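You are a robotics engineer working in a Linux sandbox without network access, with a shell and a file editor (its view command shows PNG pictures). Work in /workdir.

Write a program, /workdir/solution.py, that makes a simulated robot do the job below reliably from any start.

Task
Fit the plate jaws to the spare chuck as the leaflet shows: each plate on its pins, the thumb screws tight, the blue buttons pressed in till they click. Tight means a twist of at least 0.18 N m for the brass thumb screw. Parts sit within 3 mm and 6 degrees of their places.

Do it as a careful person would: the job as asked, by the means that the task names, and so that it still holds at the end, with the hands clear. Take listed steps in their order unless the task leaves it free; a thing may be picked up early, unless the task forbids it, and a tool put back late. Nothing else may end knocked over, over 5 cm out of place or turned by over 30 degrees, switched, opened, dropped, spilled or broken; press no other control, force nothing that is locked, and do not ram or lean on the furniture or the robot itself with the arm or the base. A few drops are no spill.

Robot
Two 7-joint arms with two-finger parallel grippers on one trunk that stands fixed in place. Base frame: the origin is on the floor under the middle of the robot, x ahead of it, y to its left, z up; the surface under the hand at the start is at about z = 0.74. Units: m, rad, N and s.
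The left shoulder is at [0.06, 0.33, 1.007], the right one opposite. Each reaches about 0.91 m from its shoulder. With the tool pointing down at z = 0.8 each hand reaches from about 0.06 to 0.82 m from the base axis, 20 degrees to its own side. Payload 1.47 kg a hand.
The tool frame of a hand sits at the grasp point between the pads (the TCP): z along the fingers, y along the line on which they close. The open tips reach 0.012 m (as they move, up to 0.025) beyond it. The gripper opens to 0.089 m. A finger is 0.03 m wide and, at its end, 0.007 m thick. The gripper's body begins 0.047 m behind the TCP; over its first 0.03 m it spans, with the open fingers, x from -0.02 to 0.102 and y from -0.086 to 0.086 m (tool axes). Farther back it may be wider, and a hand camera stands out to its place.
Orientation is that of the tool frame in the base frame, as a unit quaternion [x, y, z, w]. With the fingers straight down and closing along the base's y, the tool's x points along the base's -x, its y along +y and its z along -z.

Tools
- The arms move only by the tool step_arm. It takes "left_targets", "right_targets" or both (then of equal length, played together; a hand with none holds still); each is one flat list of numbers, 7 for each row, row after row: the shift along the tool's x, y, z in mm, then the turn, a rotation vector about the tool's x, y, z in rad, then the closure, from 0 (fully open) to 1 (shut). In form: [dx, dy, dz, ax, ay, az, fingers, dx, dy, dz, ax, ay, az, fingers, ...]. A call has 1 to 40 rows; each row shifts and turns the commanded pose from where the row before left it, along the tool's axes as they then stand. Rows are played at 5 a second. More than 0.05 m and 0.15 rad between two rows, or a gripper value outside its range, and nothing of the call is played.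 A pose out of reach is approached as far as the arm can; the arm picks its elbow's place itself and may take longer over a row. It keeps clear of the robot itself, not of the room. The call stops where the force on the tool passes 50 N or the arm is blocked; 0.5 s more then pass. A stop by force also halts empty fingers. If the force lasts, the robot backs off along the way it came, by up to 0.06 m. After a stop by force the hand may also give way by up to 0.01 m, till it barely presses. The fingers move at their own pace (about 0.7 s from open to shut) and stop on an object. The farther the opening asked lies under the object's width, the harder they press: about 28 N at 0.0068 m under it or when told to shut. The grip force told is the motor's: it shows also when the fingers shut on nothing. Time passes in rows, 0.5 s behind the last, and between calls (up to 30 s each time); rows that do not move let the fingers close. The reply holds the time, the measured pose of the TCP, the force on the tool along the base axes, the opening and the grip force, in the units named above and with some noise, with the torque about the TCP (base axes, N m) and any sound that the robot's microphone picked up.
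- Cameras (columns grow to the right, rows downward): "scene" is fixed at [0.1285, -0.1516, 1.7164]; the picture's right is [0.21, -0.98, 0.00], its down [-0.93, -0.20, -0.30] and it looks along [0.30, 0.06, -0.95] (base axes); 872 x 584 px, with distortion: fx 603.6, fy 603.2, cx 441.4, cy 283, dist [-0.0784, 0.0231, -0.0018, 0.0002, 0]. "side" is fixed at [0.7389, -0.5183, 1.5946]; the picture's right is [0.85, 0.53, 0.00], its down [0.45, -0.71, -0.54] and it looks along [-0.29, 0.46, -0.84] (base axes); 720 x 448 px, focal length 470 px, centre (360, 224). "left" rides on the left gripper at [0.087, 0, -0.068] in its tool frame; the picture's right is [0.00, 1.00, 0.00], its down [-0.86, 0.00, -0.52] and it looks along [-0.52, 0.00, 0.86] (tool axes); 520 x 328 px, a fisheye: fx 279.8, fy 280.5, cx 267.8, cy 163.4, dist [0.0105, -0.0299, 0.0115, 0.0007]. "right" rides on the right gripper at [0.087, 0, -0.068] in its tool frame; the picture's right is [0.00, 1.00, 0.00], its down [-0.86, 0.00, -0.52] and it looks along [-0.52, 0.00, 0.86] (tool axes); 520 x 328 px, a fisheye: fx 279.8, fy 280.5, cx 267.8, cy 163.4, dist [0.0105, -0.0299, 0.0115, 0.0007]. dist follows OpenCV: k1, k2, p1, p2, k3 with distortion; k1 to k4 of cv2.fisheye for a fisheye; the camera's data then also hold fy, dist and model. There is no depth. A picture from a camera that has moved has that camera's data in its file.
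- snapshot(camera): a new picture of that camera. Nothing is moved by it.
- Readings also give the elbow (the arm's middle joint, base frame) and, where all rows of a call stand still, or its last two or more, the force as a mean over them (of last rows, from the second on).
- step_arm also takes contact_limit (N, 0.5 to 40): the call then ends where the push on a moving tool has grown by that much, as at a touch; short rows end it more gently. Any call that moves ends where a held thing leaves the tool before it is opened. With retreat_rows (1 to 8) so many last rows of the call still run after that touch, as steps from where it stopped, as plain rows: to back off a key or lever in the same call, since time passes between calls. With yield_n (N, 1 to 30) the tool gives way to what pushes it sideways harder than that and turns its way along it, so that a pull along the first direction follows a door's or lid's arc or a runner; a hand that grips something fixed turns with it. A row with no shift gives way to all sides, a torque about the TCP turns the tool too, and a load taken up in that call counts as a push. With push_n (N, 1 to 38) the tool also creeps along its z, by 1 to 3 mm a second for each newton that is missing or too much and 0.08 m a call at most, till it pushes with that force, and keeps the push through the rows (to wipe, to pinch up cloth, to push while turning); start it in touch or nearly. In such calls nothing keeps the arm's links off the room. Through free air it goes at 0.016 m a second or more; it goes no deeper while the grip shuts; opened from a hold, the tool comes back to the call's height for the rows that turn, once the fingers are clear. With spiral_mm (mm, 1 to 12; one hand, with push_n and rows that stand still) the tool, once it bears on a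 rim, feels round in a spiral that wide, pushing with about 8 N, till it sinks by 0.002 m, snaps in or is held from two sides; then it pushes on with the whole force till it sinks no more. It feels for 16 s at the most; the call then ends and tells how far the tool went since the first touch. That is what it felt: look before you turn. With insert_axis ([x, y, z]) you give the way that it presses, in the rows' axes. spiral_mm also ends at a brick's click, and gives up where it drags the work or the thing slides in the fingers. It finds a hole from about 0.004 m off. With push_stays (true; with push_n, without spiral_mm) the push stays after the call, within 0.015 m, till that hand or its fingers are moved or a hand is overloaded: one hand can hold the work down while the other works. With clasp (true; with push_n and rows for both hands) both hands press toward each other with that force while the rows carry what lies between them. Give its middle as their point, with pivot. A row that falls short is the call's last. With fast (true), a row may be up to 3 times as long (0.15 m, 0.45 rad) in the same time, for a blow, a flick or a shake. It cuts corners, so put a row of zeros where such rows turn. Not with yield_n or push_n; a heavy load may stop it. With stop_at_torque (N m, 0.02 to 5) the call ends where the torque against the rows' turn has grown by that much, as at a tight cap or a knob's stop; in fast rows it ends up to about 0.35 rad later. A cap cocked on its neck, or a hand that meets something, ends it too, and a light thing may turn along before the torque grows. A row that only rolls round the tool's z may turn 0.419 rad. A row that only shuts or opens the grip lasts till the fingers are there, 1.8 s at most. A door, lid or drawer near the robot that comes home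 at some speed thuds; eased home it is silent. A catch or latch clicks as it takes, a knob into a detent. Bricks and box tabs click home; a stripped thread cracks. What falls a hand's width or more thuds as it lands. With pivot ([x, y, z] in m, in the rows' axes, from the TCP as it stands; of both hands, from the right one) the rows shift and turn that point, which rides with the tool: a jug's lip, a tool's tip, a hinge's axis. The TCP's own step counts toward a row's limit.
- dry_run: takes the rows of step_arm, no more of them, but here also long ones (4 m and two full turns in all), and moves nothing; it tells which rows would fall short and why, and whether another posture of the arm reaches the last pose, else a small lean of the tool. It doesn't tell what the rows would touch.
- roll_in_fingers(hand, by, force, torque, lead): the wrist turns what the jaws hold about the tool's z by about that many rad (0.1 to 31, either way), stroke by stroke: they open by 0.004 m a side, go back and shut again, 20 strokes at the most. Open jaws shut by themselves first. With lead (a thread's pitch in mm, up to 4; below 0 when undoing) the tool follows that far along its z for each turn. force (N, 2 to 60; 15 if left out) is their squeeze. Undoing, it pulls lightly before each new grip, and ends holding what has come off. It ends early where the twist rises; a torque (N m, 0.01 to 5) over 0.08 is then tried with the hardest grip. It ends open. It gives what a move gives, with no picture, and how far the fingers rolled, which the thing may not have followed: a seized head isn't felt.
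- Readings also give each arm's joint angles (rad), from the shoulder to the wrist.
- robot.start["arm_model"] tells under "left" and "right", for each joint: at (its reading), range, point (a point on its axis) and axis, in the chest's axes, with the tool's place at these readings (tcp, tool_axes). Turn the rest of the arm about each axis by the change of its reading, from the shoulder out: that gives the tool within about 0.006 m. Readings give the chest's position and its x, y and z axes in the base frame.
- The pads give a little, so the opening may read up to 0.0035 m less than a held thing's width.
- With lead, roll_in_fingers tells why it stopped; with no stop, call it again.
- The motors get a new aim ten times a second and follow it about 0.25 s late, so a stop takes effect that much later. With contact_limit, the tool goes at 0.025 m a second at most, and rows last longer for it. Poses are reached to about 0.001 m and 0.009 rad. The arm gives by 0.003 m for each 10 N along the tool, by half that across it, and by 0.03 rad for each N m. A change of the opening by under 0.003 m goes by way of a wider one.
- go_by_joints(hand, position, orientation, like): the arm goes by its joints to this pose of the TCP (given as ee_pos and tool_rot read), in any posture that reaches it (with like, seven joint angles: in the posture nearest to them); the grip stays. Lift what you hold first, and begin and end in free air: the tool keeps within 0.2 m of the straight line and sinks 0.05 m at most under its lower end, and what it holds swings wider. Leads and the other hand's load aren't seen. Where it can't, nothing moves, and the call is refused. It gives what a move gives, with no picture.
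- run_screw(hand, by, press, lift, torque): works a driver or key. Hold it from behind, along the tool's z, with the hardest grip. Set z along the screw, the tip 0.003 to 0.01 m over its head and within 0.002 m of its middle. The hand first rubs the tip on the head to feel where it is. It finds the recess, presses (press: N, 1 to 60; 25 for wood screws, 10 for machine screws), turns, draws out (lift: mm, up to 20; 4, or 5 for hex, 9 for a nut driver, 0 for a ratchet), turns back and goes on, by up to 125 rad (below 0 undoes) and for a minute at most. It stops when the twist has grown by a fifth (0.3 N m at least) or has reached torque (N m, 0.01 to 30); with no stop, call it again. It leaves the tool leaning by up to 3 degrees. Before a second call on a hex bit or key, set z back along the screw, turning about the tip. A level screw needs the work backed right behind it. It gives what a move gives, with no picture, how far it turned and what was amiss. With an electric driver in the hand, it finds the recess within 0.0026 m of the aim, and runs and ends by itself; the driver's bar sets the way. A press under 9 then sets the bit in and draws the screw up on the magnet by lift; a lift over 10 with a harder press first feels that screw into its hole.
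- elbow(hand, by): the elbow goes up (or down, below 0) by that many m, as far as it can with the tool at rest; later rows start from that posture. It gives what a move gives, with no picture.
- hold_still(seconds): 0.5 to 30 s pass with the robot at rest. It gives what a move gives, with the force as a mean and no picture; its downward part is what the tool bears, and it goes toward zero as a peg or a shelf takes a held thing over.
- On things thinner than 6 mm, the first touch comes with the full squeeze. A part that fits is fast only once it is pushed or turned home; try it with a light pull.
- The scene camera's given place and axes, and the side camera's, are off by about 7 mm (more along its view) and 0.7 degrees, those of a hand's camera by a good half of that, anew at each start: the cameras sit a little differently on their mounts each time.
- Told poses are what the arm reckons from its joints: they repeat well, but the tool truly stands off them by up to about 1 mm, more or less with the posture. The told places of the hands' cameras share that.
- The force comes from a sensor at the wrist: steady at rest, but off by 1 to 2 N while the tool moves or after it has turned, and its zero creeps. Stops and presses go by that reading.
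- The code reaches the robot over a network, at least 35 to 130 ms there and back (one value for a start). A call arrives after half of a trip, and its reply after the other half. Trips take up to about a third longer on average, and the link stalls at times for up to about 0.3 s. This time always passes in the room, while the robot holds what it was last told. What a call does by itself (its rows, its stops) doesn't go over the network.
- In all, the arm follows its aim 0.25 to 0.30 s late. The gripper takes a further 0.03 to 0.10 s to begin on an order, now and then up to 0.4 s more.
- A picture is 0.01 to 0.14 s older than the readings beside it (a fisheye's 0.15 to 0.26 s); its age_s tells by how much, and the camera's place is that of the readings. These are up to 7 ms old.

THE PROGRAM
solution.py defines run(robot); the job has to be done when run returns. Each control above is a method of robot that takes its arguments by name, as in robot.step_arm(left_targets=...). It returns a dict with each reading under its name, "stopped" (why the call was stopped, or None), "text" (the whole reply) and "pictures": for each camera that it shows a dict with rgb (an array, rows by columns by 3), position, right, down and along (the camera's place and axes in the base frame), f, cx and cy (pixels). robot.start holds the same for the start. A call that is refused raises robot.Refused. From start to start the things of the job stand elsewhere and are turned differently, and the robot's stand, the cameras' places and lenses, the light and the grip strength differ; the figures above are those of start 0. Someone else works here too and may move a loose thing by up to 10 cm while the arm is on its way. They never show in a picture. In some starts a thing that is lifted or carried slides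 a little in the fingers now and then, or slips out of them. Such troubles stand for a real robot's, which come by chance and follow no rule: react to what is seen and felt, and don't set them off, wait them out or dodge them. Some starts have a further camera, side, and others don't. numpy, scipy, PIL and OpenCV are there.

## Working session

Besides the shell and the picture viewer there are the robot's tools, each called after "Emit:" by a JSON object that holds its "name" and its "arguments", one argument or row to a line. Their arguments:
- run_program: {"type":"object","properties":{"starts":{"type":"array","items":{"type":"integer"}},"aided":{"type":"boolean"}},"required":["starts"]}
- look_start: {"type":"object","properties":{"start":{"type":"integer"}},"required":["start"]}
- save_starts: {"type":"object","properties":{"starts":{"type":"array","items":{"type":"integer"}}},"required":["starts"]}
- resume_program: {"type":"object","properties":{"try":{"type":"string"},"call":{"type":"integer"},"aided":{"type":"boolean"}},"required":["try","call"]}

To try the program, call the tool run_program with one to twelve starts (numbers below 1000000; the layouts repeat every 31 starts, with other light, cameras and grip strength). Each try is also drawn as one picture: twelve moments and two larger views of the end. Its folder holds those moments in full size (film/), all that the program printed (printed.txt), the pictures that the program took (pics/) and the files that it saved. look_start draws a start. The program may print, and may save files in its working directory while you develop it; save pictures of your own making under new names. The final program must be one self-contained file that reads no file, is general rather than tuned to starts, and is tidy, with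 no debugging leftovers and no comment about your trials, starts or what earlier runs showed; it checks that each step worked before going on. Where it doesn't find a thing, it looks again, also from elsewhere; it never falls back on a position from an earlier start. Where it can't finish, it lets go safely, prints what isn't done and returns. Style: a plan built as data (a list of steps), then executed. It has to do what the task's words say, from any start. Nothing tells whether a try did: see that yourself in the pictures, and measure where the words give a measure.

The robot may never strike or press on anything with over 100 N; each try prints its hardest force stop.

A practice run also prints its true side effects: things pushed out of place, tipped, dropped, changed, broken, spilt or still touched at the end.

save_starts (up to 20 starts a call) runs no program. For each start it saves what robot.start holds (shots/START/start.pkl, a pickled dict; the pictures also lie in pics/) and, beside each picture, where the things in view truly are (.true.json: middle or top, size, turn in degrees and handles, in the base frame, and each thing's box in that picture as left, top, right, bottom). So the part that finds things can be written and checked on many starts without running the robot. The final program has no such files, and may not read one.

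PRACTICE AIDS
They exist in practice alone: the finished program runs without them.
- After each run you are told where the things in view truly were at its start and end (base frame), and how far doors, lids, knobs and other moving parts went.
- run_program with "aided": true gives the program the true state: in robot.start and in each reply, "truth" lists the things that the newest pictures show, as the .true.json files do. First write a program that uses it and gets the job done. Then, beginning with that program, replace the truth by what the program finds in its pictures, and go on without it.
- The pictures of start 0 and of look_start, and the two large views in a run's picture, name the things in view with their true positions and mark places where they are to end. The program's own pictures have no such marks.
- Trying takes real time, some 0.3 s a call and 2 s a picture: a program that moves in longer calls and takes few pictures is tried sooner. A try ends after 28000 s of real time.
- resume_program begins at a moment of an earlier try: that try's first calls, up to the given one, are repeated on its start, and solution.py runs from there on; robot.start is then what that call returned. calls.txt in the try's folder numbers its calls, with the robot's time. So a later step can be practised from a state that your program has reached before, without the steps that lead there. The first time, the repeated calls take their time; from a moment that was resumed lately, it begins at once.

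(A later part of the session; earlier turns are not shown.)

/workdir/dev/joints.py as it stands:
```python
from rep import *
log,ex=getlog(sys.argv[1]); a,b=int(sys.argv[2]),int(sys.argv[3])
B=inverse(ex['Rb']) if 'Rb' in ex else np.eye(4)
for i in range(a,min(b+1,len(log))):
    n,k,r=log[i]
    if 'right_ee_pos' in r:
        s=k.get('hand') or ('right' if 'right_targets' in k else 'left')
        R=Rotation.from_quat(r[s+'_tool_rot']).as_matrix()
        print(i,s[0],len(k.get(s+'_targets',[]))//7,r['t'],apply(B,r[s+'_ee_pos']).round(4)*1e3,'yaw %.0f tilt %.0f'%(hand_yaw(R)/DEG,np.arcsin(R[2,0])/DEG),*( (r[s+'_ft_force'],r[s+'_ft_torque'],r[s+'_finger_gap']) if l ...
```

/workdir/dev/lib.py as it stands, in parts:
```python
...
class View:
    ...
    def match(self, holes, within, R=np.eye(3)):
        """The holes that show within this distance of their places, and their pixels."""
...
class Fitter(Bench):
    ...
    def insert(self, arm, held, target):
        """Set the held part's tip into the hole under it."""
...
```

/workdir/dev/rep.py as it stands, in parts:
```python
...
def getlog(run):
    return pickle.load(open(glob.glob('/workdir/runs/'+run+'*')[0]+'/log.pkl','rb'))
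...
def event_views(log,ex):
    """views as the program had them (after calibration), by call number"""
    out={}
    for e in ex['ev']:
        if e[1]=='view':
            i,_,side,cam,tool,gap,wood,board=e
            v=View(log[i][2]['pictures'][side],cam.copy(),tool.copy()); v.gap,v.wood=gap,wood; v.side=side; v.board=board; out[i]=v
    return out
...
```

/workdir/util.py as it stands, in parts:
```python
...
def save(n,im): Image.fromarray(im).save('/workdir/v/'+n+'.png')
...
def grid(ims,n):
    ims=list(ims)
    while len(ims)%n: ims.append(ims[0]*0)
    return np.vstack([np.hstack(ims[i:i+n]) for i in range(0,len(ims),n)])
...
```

```bash
cd /workdir; python dev/joints.py 029_start0 101 128 | cut -c1-200; python - <<'E'
import sys; sys.path.insert(0,'dev')
from rep import *
log,ex=getlog('029_start0')
print(log[0][2]['arm_model']['left']['range'])
for i in (109,110,111,112,117,118,170,171,172,173,174,175,176,177,178,179):
    n,k,r=log[i]; print(i,n,[l for l in r['text'].split('\n') if 'reach' in l or 'elbow ' in l or 'short' in l])
for i in range(124,129):
    print(i,[(t['centre'],t['tilt'],t['yaw']) for t in log[i][2]['truth'] if 'button' in t['name'] and t['centre'][0]<0.4])
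E
```

```text
102 r 18 236.5 [ -30.  -390.3  270. ] yaw 0 tilt -0 [-0.02 -0.16 -0.37  2.08 -0.06  1.21 -0.36] [ 0.06 -0.35  1.3 ]  
103 l 14 240.5 [-121.5   29.5  162.7] yaw 1 tilt -0 [ 0.76  0.22  0.19  1.97 -0.04  0.96  0.99] [0.13 0.25 1.28]  
104 l 14 243.9 [-127.1 -162.2  104. ] yaw 2 tilt 50 [ 1.54  0.79 -0.29  1.48 -0.86  0.91  1.94] [0.08 0.09 1.18]  
106 l 11 246.8 [-127.  -162.3   54. ] yaw 2 tilt 51 [ 1.56  0.89 -0.31  1.47 -0.9   0.86  2.04] [0.08 0.07 1.15]  
107 l 1 247.8 [-127.3 -162.8   54.9] yaw 2 tilt 51 [ 1.56  0.9  -0.31  1.46 -0.9   0.87  2.04] [0.08 0.07 1.15]  
108 l 6 249.6 [-127.6 -162.8   74.8] yaw 2 tilt 51 [ 1.56  0.85 -0.31  1.47 -0.89  0.89  2.01] [0.08 0.08 1.16]  
109 l 17 250.7 [-127.7 -163.2   92.3] yaw 2 tilt 51 [ 1.56  0.82 -0.31  1.48 -0.89  0.91  1.99] [0.08 0.08 1.17]  
110 l 28 253.8 [-103.9 -154.6  109. ] yaw -53 tilt -9 [ 1.01  1.23  0.28  0.44 -0.24  1.64  0.2 ] [0.2  0.07 1.06]  
111 l 15 254.7 [-103.9 -153.9  108.9] yaw -55 tilt -9 [ 1.02  1.24  0.24  0.42 -0.2   1.65  0.17] [0.2  0.07 1.06]  
112 l 1 255.5 [-104.1 -153.9  108.6] yaw -55 tilt -9 [ 1.02  1.24  0.24  0.42 -0.21  1.65  0.17] [0.2  0.07 1.06]  
113 l 5 257.7 [-105.4 -151.5  128.5] yaw -55 tilt -9 [ 1.04  1.25  0.21  0.33 -0.18  1.71  0.15] [0.2  0.07 1.05]  
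114 l 11 260.5 [-127.  -162.   110.8] yaw 2 tilt 0 [ 1.12  0.85 -0.    1.12  0.    1.17  1.15] [0.17 0.1  1.16]  
115 l 10 263.1 [-128.1 -162.4   75.5] yaw 2 tilt 49 [ 1.66  0.87 -0.47  1.49 -0.71  0.81  1.91] [0.06 0.07 1.16]  
116 l 6 264.9 [-128.3 -162.9   55.2] yaw 2 tilt 52 [ 1.69  0.93 -0.49  1.48 -0.74  0.8   1.98] [0.05 0.07 1.14]  
117 l 1 265.9 [-128.4 -163.    55.3] yaw 2 tilt 52 [ 1.69  0.93 -0.49  1.48 -0.74  0.8   1.98] [0.05 0.07 1.14]  
118 l 5 267.2 [-129.3 -163.    88.1] yaw 2 tilt 51 [ 1.7   0.87 -0.49  1.5  -0.74  0.83  1.93] [0.05 0.08 1.16]  
119 l 3 268.0 [-129.1 -163.2   88.2] yaw 2 tilt 52 [ 1.7   0.87 -0.49  1.5  -0.74  0.83  1.93] [0.05 0.08 1.16]  
120 l 14 269.8 [-129.1 -163.2   88.2] yaw 2 tilt 52 [ 1.7   0.87 -0.49  1.5  -0.74  0.83  1.94] [0.05 0.08 1.16]  
121 l 20 274.4 [-98.1 450.5 289.2] yaw -0 tilt -0 [ 0.79 -0.67 -0.62  2.33 -0.37  1.4   0.35] [-0.02  0.46  1.26]  
122 r 16 278.2 [-168.4   -9.7   80. ] yaw -0 tilt 3 [ 0.35 -0.24  0.36  2.77  0.1   0.55  0.62] [ 0.03 -0.32  1.3 ]  
124 r 12 281.3 [-167.4   -9.6   29.3] yaw -0 tilt 3 [ 0.29 -0.03  0.39  2.79 -0.07  0.35  0.76] [ 0.09 -0.3   1.3 ]  
125 r 1 282.4 [-167.4   -9.6   29.2] yaw -0 tilt 3 [ 0.29 -0.03  0.39  2.79 -0.07  0.35  0.76] [ 0.09 -0.3   1.3 ]  
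126 r 5 284.0 [-166.1   -9.5   49.6] yaw -0 tilt 3 [ 0.31 -0.11  0.39  2.78  0.01  0.43  0.69] [ 0.07 -0.31  1.3 ]  
127 r 12 287.3 [-115.9 -161.4   83.8] yaw 0 tilt 10 [ 0.13 -0.36  0.07  2.93 -0.03  0.41  0.22] [ 0.01 -0.33  1.3 ]  12 (right hand): the held thing left the tool; the commanded thud, thud, thud
128 r 1 288.1 [-115.9 -161.3   83.7] yaw 0 tilt 10 [ 0.13 -0.36  0.07  2.93 -0.03  0.41  0.22] [ 0.01 -0.33  1.3 ]  
[[-3.05433, 3.05433], [-2.02458, 2.05949], [-3.05433, 3.05433], [-0.05236, 3.15905], [-3.05433, 3.05433], [-1.65806, 3.10669], [-3.05433, 3.05433]]
109 step_arm ['left hand out of reach, approached as far as the arm can: row 2 (row 2: the arm would meet the other arm; short by 0.018 m and 0.0 rad)']
110 step_arm ['left hand out of reach, approached as far as the arm can: row 12 (row 12: the arm is stretched; short by 0.002 m and 0.07 rad)']
111 step_arm ['left hand out of reach, approached as far as the arm can: row 1 (row 1: the arm is stretched; short by 0.003 m and 0.105 rad)']
112 step_arm []
117 step_arm []
118 step_arm ['left hand out of reach, approached as far as the arm can: row 3 (row 3: the arm would meet the other arm; short by 0.004 m and 0.0 rad)']
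170 snapshot []
171 step_arm []
172 elbow ['left hand out of reach, approached as far as the arm can: row 1']
173 snapshot []
174 step_arm ['left hand out of reach, approached as far as the arm can: row 3 (row 3: joint 1 at its end (1 is at the shoulder); short by 0.003 m and 0.122 rad)']
175 elbow ['left hand out of reach, approached as far as the arm can: row 1']
176 step_arm ['left hand out of reach, approached as far as the arm can: row 1 (row 1: joint 1 at its end (1 is at the shoulder); short by 0.003 m and 0.122 rad)']
177 step_arm ['left hand out of reach, approached as far as the arm can: row 4 (row 4: joint 1 at its end (1 is at the shoulder); short by 0.004 m and 0.035 rad)']
178 elbow ['left hand out of reach, approached as far as the arm can: row 1']
179 step_arm ['left hand out of reach, approached as far as the arm can: row 2 (row 2: joint 1 at its end (1 is at the shoulder); short by 0.01 m and 0.122 rad)']
124 [([0.385, -0.354, 0.77], 0, -168.0), ([0.326, -0.124, 0.749], 86, -88.0), ([0.327, -0.351, 0.749], 86, 83.0), ([0.323, -0.248, 0.753], 0, -6.0), ([0.378, -0.277, 0.774], 86, 85.0)]
125 [([0.385, -0.354, 0.77], 0, -168.0), ([0.326, -0.125, 0.749], 86, -88.0), ([0.327, -0.351, 0.749], 86, 83.0), ([0.323, -0.248, 0.753], 0, -6.0), ([0.378, -0.277, 0.774], 86, 85.0)]
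126 [([0.385, -0.354, 0.77], 0, -168.0), ([0.327, -0.125, 0.769], 86, -88.0), ([0.327, -0.351, 0.749], 86, 83.0), ([0.323, -0.248, 0.753], 0, -6.0), ([0.378, -0.277, 0.774], 86, 85.0)]
127 [([0.385, -0.354, 0.77], 0, -168.0), ([0.327, -0.351, 0.749], 86, 83.0), ([0.323, -0.248, 0.753], 0, -6.0), ([0.378, -0.277, 0.774], 86, 85.0)]
128 [([0.385, -0.354, 0.77], 0, -168.0), ([0.327, -0.351, 0.749], 86, 83.0), ([0.323, -0.248, 0.753], 0, -6.0), ([0.378, -0.277, 0.774], 86, 85.0)]
```

```bash
cd /workdir; python - <<'E'
import sys; sys.path.insert(0,'dev')
from rep import *
log,ex=getlog('029_start0')
n,k,r=log[127]
print(np.reshape(k['right_targets'],(-1,7)).round(2)); print(r['text'][:300]); print([l for l in r['text'].split('\n') if 'right' in l and ('gap' in l or 'force' in l)], r['text'][-500:])
print(r['pictures'].keys())
ims=[np.array(log[i][2]['pictures']['right']['rgb']) for i in (125,126,127,128) if 'right' in log[i][2].get('pictures',{})]
if ims: save('a',grid(ims,2))
E
grep -l "left the tool" runs/*/printed.txt
```

```text
[[  1.96   0.04 -24.13  -0.    -0.     0.     1.  ]
 [  1.96   0.04 -24.13  -0.    -0.     0.     1.  ]
 [  0.     0.     0.    -0.     0.     0.     1.  ]
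 [  8.28  25.21   0.55   0.     0.02  -0.     1.  ]
 [  8.25  25.21   0.7    0.     0.02  -0.     1.  ]
 [  8.22  25.22   0.84   0.     0.02  -0.     1.  ]
 [  8.18  25.23   0.99   0.     0.02  -0.     1.  ]
 [  8.14  25.24   1.13   0.     0.02  -0.     1.  ]
 [  8.09  25.24   1.28   0.     0.02  -0.     1.  ]
 [  0.     0.     0.     0.     0.     0.     1.  ]
 [ -2.49   0.    14.15  -0.    -0.     0.     1.  ]
 [  0.     0.     0.     0.     0.     0.     1.  ]]
t: 287.3
left_ee_pos: [0.3866, 0.336, 1.0293]
left_tool_rot: [1.0, -0.001, -0.001, 0.003]
left_ft_force: [0.2, -0.1, 0.2]
left_ft_torque: [0.02, 0.03, 0.01]
left_finger_gap: 0.0288
left_gripper_force: 0.2
left_joint angles: [0.791, -0.67, -0.616, 2.328, -0.368, 1.398, 0.347]
left_elbow: [-0.0229, 0.
['right_ft_force: [0.1, 0.1, 0.0]', 'right_finger_gap: 0.0', 'right_gripper_force: 20.2']  0.1, 0.0]
right_ft_torque: [-0.03, 0.02, 0.0]
right_finger_gap: 0.0
right_gripper_force: 20.2
right_joint angles: [0.127, -0.36, 0.066, 2.927, -0.033, 0.405, 0.22]
right_elbow: [0.006, -0.333, 1.3001]
right joints allow a turn about the tool's z of: [3.665, -4.014]
chest position: [0.0001, -0.0001, 1.007]
chest axes: [[1.0, 0.0, 0.0], [0.0, 1.0, 0.0], [0.0, 0.0, 1.0]]
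heard: thud, thud, thud
stopped in row 12 (right hand): the held thing left the tool; the commanded pose is now the measured one
dict_keys([])
runs/007_start0/printed.txt
runs/029_start0/printed.txt
```

```bash
cd /workdir; grep -B6 -A3 "left the tool" runs/007_start0/printed.txt | cut -c1-200; python - <<'E'
import sys; sys.path.insert(0,'dev')
from rep import *
log,ex=getlog('029_start0')
V=event_views(log,ex)
save('a',grid([V[i].rgb for i in (123,131,133,135) if i in V],2)); print([i for i in V if 120<i<140])
B=ex['Rb'][:3,3]
for i in (123,136):
  print(i,[((np.array(t['centre'])-B).round(3)*1e3).tolist() for t in log[i][2]['truth'] if 'button' in t['name'] or 'screw' in t['name']])
E
```

```text
+0.3 [424.6  29.9 829.7] F [-1.0, 0.1, 0.2] T [-0.01, -0.15, 0.0] gap 0.0729 0.1 None t 12.1 [] {}
go [423.   29.6 830. ] [422.4  29.8 829.6] F [-0.5, 0.0, 0.1] T [0.01, -0.09, 0.02] gap 0.0729 0.0 None t 13.1 [] {}
go [423.   29.6 830. ] [423.7  30.1 831. ] F [-0.8, 0.4, 0.1] T [-0.05, -0.13, 0.01] gap 0.0729 0.1 None t 14.1 [] {}
go [423.   29.6 850. ] [422.5  29.1 849.6] F [-0.8, 0.0, -0.1] T [0.01, -0.13, 0.0] gap 0.0729 0.0 None t 15.1 [] {}
go [423.   29.6 783.4] [423.1  29.2 782.8] F [-0.9, 0.2, 0.4] T [-0.02, -0.14, 0.02] gap 0.0729 0.0 None t 16.9 [] {}
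grip 1.00 [423.1  29.2 783. ] F [-0.5, -0.2, 0.4] T [0.04, -0.1, 0.01] gap 0.0548 27.6 None t 18.6 [] {}
go [423.   29.6 860. ] [422.8  29.8 860.5] F [-0.6, 0.1, 0.3] T [0.01, -0.1, 0.01] gap 0.0 20.9 stopped in row 4 (left hand): the held thing left the tool; the commanded pose is now the measured one t
go [ 485.4 -182.4  860. ] [ 484.7 -182.3  859.5] F [-0.4, 0.2, -0.1] T [-0.01, -0.08, 0.02] gap 0.0 20.6 None t 22.5 [] {}
go [ 485.4 -182.4  847. ] [ 486.1 -182.5  847.9] F [-1.0, -0.1, 0.4] T [0.04, -0.15, 0.01] gap 0.0 21.0 None t 23.7 [] {}
go [ 485.4 -182.4  832. ] [ 486.2 -182.3  836.4] F [-0.1, 0.4, 0.7] T [0.0, 0.04, 0.01] gap 0.0 21.3 stopped in row 9 (left hand): the force on the tool changed by as much as was asked; the commanded 
[123, 132, 134, 136, 138]
123 [[148.0, -193.0, 29.0], [92.0, -213.0, 43.0], [144.0, -103.0, 21.0], [-94.0, 14.0, 29.0], [-100.0, -240.0, 30.0], [-159.0, -10.0, 9.0], [-11.0, -280.0, 25.0], [-158.0, -237.0, 9.0], [96.0, -109.0, 25.0], [134.0, -52.0, 25.0], [-162.0, -134.0, 13.0], [-107.0, -163.0, 34.0]]
136 [[148.0, -193.0, 29.0], [92.0, -213.0, 43.0], [144.0, -103.0, 21.0], [-94.0, 14.0, 29.0], [-100.0, -240.0, 30.0], [30.0, -81.0, -727.0], [-11.0, -280.0, 25.0], [-158.0, -237.0, 9.0], [96.0, -109.0, 25.0], [134.0, -52.0, 25.0], [-162.0, -134.0, 13.0], [-107.0, -163.0, 34.0]]
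```

View /workdir/v/a.png

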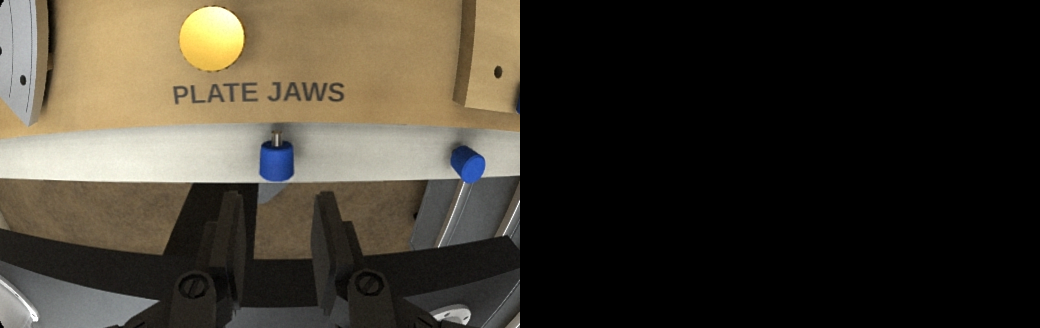

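```bash
cd /workdir; python dev/joints.py 029_start0 144 186 | cut -c1-160
```

```text
144 r 16 321.6 [ -98.4 -191.4  213.1] yaw 120 tilt 30 [ 0.58 -0.28 -0.72  2.32  0.24  1.35 -2.28] [ 0.04 -0.38  1.3 ]  
146 r 10 325.7 [  20.7 -250.7  195.7] yaw 90 tilt 25 [ 0.51  0.06 -0.8   2.1   0.5   1.18 -2.1 ] [ 0.13 -0.34  1.3 ]  
148 r 8 328.1 [ -69.8 -190.8  157.6] yaw 90 tilt 10 [ 0.53 -0.34 -0.54  2.56  0.01  0.86 -1.56] [ 0.03 -0.38  1.3 ]  
150 r 10 330.9 [ 109.7 -189.9  157. ] yaw 90 tilt 10 [ 0.49  0.34 -0.57  1.88  0.42  1.03 -1.85] [ 0.2  -0.29  1.27]  
152 r 10 333.6 [ 19.9 -39.9 205.3] yaw 90 tilt 25 [ 0.64 -0.01 -0.43  2.17  0.53  0.95 -1.66] [ 0.11 -0.32  1.3 ]  
154 r 18 338.0 [  84.3 -109.3  196.8] yaw 0 tilt 20 [ 0.51  0.   -0.28  2.25 -0.14  0.56  0.33] [ 0.11 -0.32  1.3 ]  
156 r 9 340.6 [ -65.6 -110.3  196.3] yaw -0 tilt 20 [ 0.53 -0.52 -0.21  2.71 -0.37  0.64  0.6 ] [-0.02 -0.39  1.29]  
158 r 18 345.0 [ 99.8 -30.  184.9] yaw -90 tilt 10 [ 0.45  0.38 -0.05  1.66 -0.16  1.18  2.03] [ 0.2  -0.26  1.26]  
160 r 10 347.8 [-70.5 -30.1 185.6] yaw -90 tilt 10 [ 0.54 -0.11  0.02  2.28 -0.17  1.07  2.22] [ 0.08 -0.32  1.3 ]  
162 r 10 350.5 [  20.3 -199.3  195.5] yaw -90 tilt 25 [ 0.35  0.02 -0.12  2.13 -0.46  1.14  2.03] [ 0.12 -0.31  1.3 ]  
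164 r 18 358.4 [ -30.7 -389.3  270.3] yaw 0 tilt -0 [ 0.41 -0.21 -0.76  2.07 -0.15  1.23 -0.29] [ 0.05 -0.37  1.3 ]  
165 l 18 362.7 [ 12.5 219.8 205.8] yaw -90 tilt 25 [ 1.97 -0.54 -1.52  2.19 -0.19  0.81 -1.04] [0.17 0.45 1.26]  
166 l 0 364.0 [ 12.9 219.8 206.3] yaw -90 tilt 25 [ 1.95 -0.14 -1.59  2.18  0.38  0.84 -1.46] [0.12 0.35 1.3 ]  
168 l 11 366.9 [  0.2 -30.4 176.6] yaw -90 tilt 20 [ 3.06 -0.77 -2.04  1.66 -0.57  0.87 -0.45] [0.28 0.3  1.2 ]  
169 l 0 367.8 [  0.2 -30.3 176.7] yaw -90 tilt 20 [ 3.06 -0.77 -2.04  1.66 -0.56  0.87 -0.45] [0.28 0.3  1.2 ]  
171 l 18 372.2 [ 13.5   2.  205.7] yaw -1 tilt 15 [ 3.06 -1.11 -1.55  1.55 -1.38  1.56  1.46] [0.33 0.3  1.14]  
172 l 0 373.1 [ 13.6   2.  205.9] yaw -1 tilt 15 [ 3.06 -1.04 -1.62  1.55 -1.3   1.5   1.44] [0.32 0.3  1.15]  
174 l 18 374.5 [ 13.4   1.7 205.9] yaw -1 tilt 15 [ 3.06 -1.08 -1.58  1.54 -1.33  1.53  1.45] [0.32 0.3  1.14]  
175 l 0 375.4 [ 13.6   2.  205.8] yaw -1 tilt 15 [ 3.06 -1.08 -1.58  1.54 -1.33  1.53  1.45] [0.32 0.3  1.14]  
176 l 14 376.4 [ 13.6   1.9 205.7] yaw -0 tilt 15 [ 3.06 -1.08 -1.59  1.54 -1.33  1.53  1.46] [0.32 0.3  1.15]  
177 l 16 379.5 [  4.1  -8.6 198.7] yaw -12 tilt 12 [ 3.07 -1.12 -1.57  1.54 -1.32  1.51  1.25] [0.33 0.3  1.14]  
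178 l 0 380.5 [  3.7  -8.3 198.6] yaw -12 tilt 12 [ 3.06 -1.07 -1.61  1.54 -1.27  1.47  1.25] [0.32 0.3  1.15]  
179 l 27 381.5 [ -2.1 -12.9 194.7] yaw -19 tilt 11 [ 3.06 -1.09 -1.6   1.54 -1.26  1.46  1.13] [0.32 0.3  1.14]  
180 l 0 382.4 [ -2.2 -13.1 194.7] yaw -19 tilt 11 [ 3.06 -1.09 -1.6   1.54 -1.26  1.46  1.13] [0.32 0.3  1.14]  
181 l 23 383.2 [ -2.2 -13.1 194.3] yaw -21 tilt 11 [ 3.06 -1.1  -1.6   1.55 -1.26  1.46  1.11] [0.33 0.3  1.14]  
182 l 1 384.0 [ -2.  -13.1 194.5] yaw -21 tilt 11 [ 3.06 -1.1  -1.6   1.55 -1.26  1.46  1.11] [0.33 0.3  1.14]  
183 l 8 386.6 [ -9.8   1.  177.1] yaw 0 tilt 20 [ 3.03 -0.99 -1.67  1.71 -1.36  1.4   1.59] [0.31 0.3  1.16]  
185 l 18 388.3 [ -9.9   0.7 175.9] yaw 6 tilt 19 [ 3.06 -1.12 -1.58  1.67 -1.45  1.55  1.69] [0.33 0.3  1.13]  
186 l 0 389.2 [ -9.8   0.7 176.2] yaw 6 tilt 19 [ 3.06 -1.12 -1.58  1.67 -1.45  1.55  1.69] [0.33 0.3  1.13]  
```

```bash
cd /workdir; python - <<'E'
import sys; sys.path.insert(0,'dev')
from rep import *
for run in ('029_start0','029_start5','029_start14','029_start11','029_start38'):
    log,ex=getlog(run); q0=log[0][2]['left_joint angles']
    for i,(n,k,r) in enumerate(log):
        if n=='go_by_joints': print(run,i,r['t'],np.array(q0),np.array(r['left_joint angles']),np.array(k['like']),[l for l in r['text'].split('\n')[-3:]])
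    for s in ('left','right'):
        q=np.array([r[s+'_joint angles'] for n,k,r in log if s+'_targets' in k]); print('   ',s,'q3 quantiles',np.quantile(q[:,2],[0,.05,.25,.5,.75,.95,1]))
    tt={}; last=0
    for n,k,r in log[1:]:
        if 't' in r: tt[n]=tt.get(n,0)+r['t']-last; last=r['t']
    print('   ',tt)
E
```

```text
029_start0 1 3.3 [ 0.49  0.02  0.11  1.88  0.    1.24 -2.55] [-0.33 -0.41 -0.01  2.26 -0.    1.29 -0.34] [-0.34 -0.4   0.    2.25  0.    1.29 -0.34] ['right_elbow: [0.0141, -0.4939, 1.251]', 'chest position: [0.0001, -0.0001, 1.007]', 'chest axes: [[1.0, 0.0001, 0.0], [-0.0001, 1.0, 0.0], [0.0, 0.0, 1.0]]']
    left q3 quantiles [-2.04 -1.65 -1.61 -1.58 -0.99  0.18  0.28]
    right q3 quantiles [-1.8  -1.33 -0.48 -0.15  0.02  0.39  0.98]
    {'go_by_joints': 3.3, 'step_arm': 490.4000000000008, 'elbow': 46.10000000000002}
029_start5 1 3.2 [ 0.59 -0.17  0.1   1.94  0.02  1.37 -2.46] [-0.32 -0.41 -0.02  2.25 -0.01  1.29 -0.33] [-0.34 -0.4   0.    2.25  0.    1.29 -0.34] ['right_elbow: [0.0691, -0.4709, 1.269]', 'chest position: [-0.0001, 0.0, 1.0069]', 'chest axes: [[1.0, 0.0, 0.0], [0.0, 1.0, 0.0], [0.0, 0.0, 1.0]]']
    left q3 quantiles [-0.79 -0.33  0.02  0.12  0.24  0.45  0.56]
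    right q3 quantiles [-1.63 -1.48 -1.08 -0.83 -0.74 -0.46 -0.34]
    {'go_by_joints': 3.2, 'step_arm': 332.6, 'elbow': 4.100000000000023}
029_start14 1 3.2 [ 0.69 -0.33 -0.08  2.02 -0.03  1.45 -2.52] [-0.31 -0.4  -0.02  2.25 -0.01  1.28 -0.33] [-0.34 -0.4   0.    2.25 -0.    1.29 -0.34] ['right_elbow: [0.056, -0.4912, 1.2571]', 'chest position: [0.0001, 0.0002, 1.0069]', 'chest axes: [[1.0, 0.0, 0.0], [0.0, 1.0, 0.0], [0.0, 0.0, 1.0]]']
    left q3 quantiles [-1.07 -0.79 -0.65 -0.55 -0.28 -0.12  0.15]
    right q3 quantiles [-1.38 -0.98 -0.36  0.04  0.12  0.36  0.65]
    {'go_by_joints': 3.2, 'step_arm': 434.00000000000034, 'elbow': 2.700000000000003}
029_start11 1 3.4 [ 0.7  -0.18 -0.22  2.05 -0.04  1.26 -2.64] [-0.3  -0.4  -0.03  2.25 -0.01  1.29 -0.33] [-0.34 -0.4   0.    2.25  0.    1.29 -0.34] ['right_elbow: [0.0732, -0.4731, 1.2679]', 'chest position: [-0.0, -0.0, 1.007]', 'chest axes: [[1.0, 0.0, 0.0], [0.0, 1.0, 0.0], [0.0, 0.0, 1.0]]']
    left q3 quantiles [-0.59  0.26  0.44  0.54  1.23  2.4   2.49]
    right q3 quantiles [-0.93 -0.22  0.01  0.14  0.35  0.59  0.96]
    {'go_by_joints': 3.4, 'step_arm': 380.39999999999986, 'elbow': 5.699999999999989}
029_start38 1 3.1 [ 1.17 -0.67 -0.46  2.11 -0.28  1.65 -2.37] [-0.33 -0.4  -0.01  2.25 -0.    1.29 -0.34] [-0.34 -0.4   0.    2.25 -0.    1.29 -0.34] ['right_elbow: [0.039, -0.3658, 1.3021]', 'chest position: [0.0001, -0.0001, 1.007]', 'chest axes: [[1.0, 0.0, 0.0], [0.0, 1.0, 0.0], [0.0, 0.0, 1.0]]']
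    left q3 quantiles [-1.04 -0.78 -0.23  0.18  0.48  1.1   2.69]
    right q3 quantiles [-2.53 -2.28 -1.13 -0.83 -0.54 -0.26 -0.07]
    {'go_by_joints': 3.1, 'step_arm': 1804.600000000002, 'elbow': 84.70000000000027}
```

```bash
cd /workdir; cat > dev/sec.sh <<'E'
#!/bin/bash
# sec.sh RUN a b : printed lines of calls a..b
awk -v a=$2 -v b=$3 '{ if (match($0,/^\[[0-9]+\]/)) n=substr($0,2,RLENGTH-2)+0; if (n>=a && n<=b) print }' /workdir/runs/$1/printed.txt | grep -v "changed by as much" | cut -c1-${4:-170}
E
chmod +x dev/sec.sh; dev/sec.sh 029_start11 100 122; python dev/joints.py 029_start11 104 121 f | cut -c1-110; dev/sec.sh 029_start38 147 165;  python dev/joints.py 029_start38 147 164 f | cut -c1-110
```

```text
[100]     feel 5N left 0.3 F [-0.4 -0.3 -0. ] gap 73.1
[101]     grasp gap 54.8 force 27.6 elbow [0.17 0.33 1.28]
[102]     feel 10N left 0.4 F [ 0.2 -0.1 -1.3] gap 54.8
[105]     plate off [-0.13  0.01  0.15] [-0.09  0.32 -0.01]
[107]     plate off [0.01 0.09 0.07] [ 0.09 -0.16  0.05]
[109]     feel 12N left 10.9 F [ 0.   0.7 -1.7] gap 54.8
[111]     plate off [0.   0.01 0.08] [ 0.16  0.03 -0.01]
[113]     feel 12N left 11.9 F [-0.6  0.9 -0.4] gap 54.8
[115]     plate off [0.04 0.04 0.12] [-0.    0.25 -0.04]
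[117]     feel 12N left 12.9 F [-0.   0.7  0.6] gap 54.8
[119]     plate off [-0.02 -0.02  0.04] [ 0.09 -0.12 -0.01]
[121]     feel 12N left 5.8 F [-0.7  0.5  0.6] gap 54.8
104 l 10 192.1 [ 67.3   0.1 122.8] yaw 90 tilt -0 [-0.3, -0.4, -1.2] [0.06, -0.05, 0.0] 0.0548  
106 l 3 193.6 [ 66.5  -1.6 106.8] yaw 90 tilt 0 [-0.3, 0.3, -1.5] [-0.05, -0.05, 0.0] 0.0548  
108 l 2 194.8 [ 67.6  -0.9 107.4] yaw 90 tilt 0 [-0.2, 0.0, -0.9] [-0.01, -0.03, 0.0] 0.0548  
109 l 5 196.2 [ 68.1  -0.8 100.4] yaw 90 tilt 0 [0.0, 0.7, -1.7] [-0.01, 0.01, 0.0] 0.0548  4 (left hand): the
110 l 2 197.2 [ 65.7  -0.9 107.9] yaw 90 tilt 0 [0.0, -0.2, -2.1] [0.03, 0.0, 0.0] 0.0548  
112 l 2 198.4 [ 67.6  -1.3 107.5] yaw 90 tilt 0 [0.2, 0.1, -1.7] [-0.01, 0.03, 0.0] 0.0548  
113 l 5 199.8 [ 67.8  -0.8 101.3] yaw 90 tilt 0 [-0.6, 0.9, -0.4] [0.05, 0.03, -0.02] 0.0548  4 (left hand): t
114 l 2 200.8 [ 67.   -1.6 107.4] yaw 90 tilt -0 [-0.2, 0.1, -1.4] [-0.01, -0.03, -0.01] 0.0548  
116 l 2 202.0 [ 68.4  -1.9 107.2] yaw 90 tilt 0 [-0.1, -0.5, -1.5] [0.07, -0.02, 0.0] 0.0548  
117 l 5 203.4 [ 69.1  -2.5 102.1] yaw 90 tilt -0 [0.0, 0.7, 0.6] [-0.06, 0.05, 0.0] 0.0548  4 (left hand): the
118 l 2 204.4 [ 67.1  -0.7 107.4] yaw 90 tilt 0 [0.0, 0.7, -1.3] [-0.1, 0.0, 0.0] 0.0548  
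120 l 2 205.6 [ 67.4  -0.7 107.1] yaw 90 tilt -0 [0.2, 0.2, -1.5] [-0.03, 0.03, 0.0] 0.0548  
121 l 5 207.3 [67.5 -0.4 95.3] yaw 90 tilt -0 [-0.7, 0.5, 0.6] [-0.04, -0.02, 0.0] 0.0548  5 (left hand): the 
[148]     plate off [ 0.2  -0.79  0.17] [ 0.24 -0.29 -0.09]
[150]     plate off [-0.01 -0.    0.  ] [ 0.01 -0.   -0.  ]
[152]     feel 12N left 11.0 F [-0.09  0.1  -1.4 ] gap 54.7
[154]     plate off [-0.   -0.04 -0.03] [-0.07 -0.   -0.01]
[156]     feel 12N left 10.5 F [-0.1  0.2 -1.2] gap 54.7
[158]     plate off [0.05 0.04 1.1 ] [-0.18  0.29  0.05]
[160]     feel 12N left 12.4 F [ 0.   0.2 -1. ] gap 54.7
[162]     plate off [0.03 0.03 0.26] [-0.11  0.31 -0.03]
[164]     feel 12N left 5.5 F [-4.04  2.89  7.88] gap 54.7
147 l 10 302.4 [ 67.1  -1.  122.9] yaw 90 tilt -0 [-0.1, -0.4, -1.3] [0.0, -0.01, 0.01] 0.0547  
149 l 3 303.7 [ 66.6  -1.8 107.2] yaw 90 tilt -0 [-0.1, -0.2, -1.4] [-0.02, -0.01, 0.01] 0.0547  
151 l 2 304.8 [ 67.5  -1.3 108. ] yaw 90 tilt -0 [-0.1, -0.3, -1.3] [-0.01, -0.01, 0.01] 0.0547  
152 l 5 306.3 [ 67.8  -1.  100.7] yaw 90 tilt -0 [-0.1, 0.1, -1.4] [0.0, 0.03, -0.01] 0.0547  5 (left hand): t
153 l 2 307.3 [ 67.9  -2.1 108.1] yaw 90 tilt -0 [0.0, 0.1, -1.5] [-0.01, -0.01, -0.01] 0.0547  
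155 l 2 308.4 [ 67.9  -1.9 108. ] yaw 90 tilt -0 [0.3, 0.2, -1.6] [-0.03, 0.05, 0.0] 0.0547  
156 l 5 309.9 [ 67.5  -1.  100.3] yaw 90 tilt -0 [-0.1, 0.2, -1.2] [0.0, 0.0, 0.0] 0.0547  5 (left hand): the 
157 l 2 310.8 [ 67.7  -2.  108.8] yaw 90 tilt -0 [-0.3, -0.1, -1.6] [0.02, -0.05, 0.0] 0.0547  
159 l 2 311.9 [ 68.9  -1.8 107.2] yaw 90 tilt 0 [0.0, -0.1, -1.3] [0.01, -0.01, 0.0] 0.0547  
160 l 5 313.4 [ 69.6  -2.3 101. ] yaw 90 tilt 0 [0.0, 0.2, -1.0] [-0.01, -0.03, 0.0] 0.0547  5 (left hand): th
161 l 2 314.4 [ 68.2  -1.4 106.3] yaw 90 tilt 0 [-0.1, -0.1, -1.5] [0.02, 0.0, 0.01] 0.0547  
163 l 2 315.6 [ 68.2  -0.6 107.1] yaw 90 tilt 0 [-0.1, -0.2, -1.5] [0.03, -0.01, 0.0] 0.0547  
164 l 5 317.1 [67.4 -1.5 94.2] yaw 89 tilt 0 [-4.0, 2.9, 7.9] [-0.08, 0.3, -0.04] 0.0547  
```

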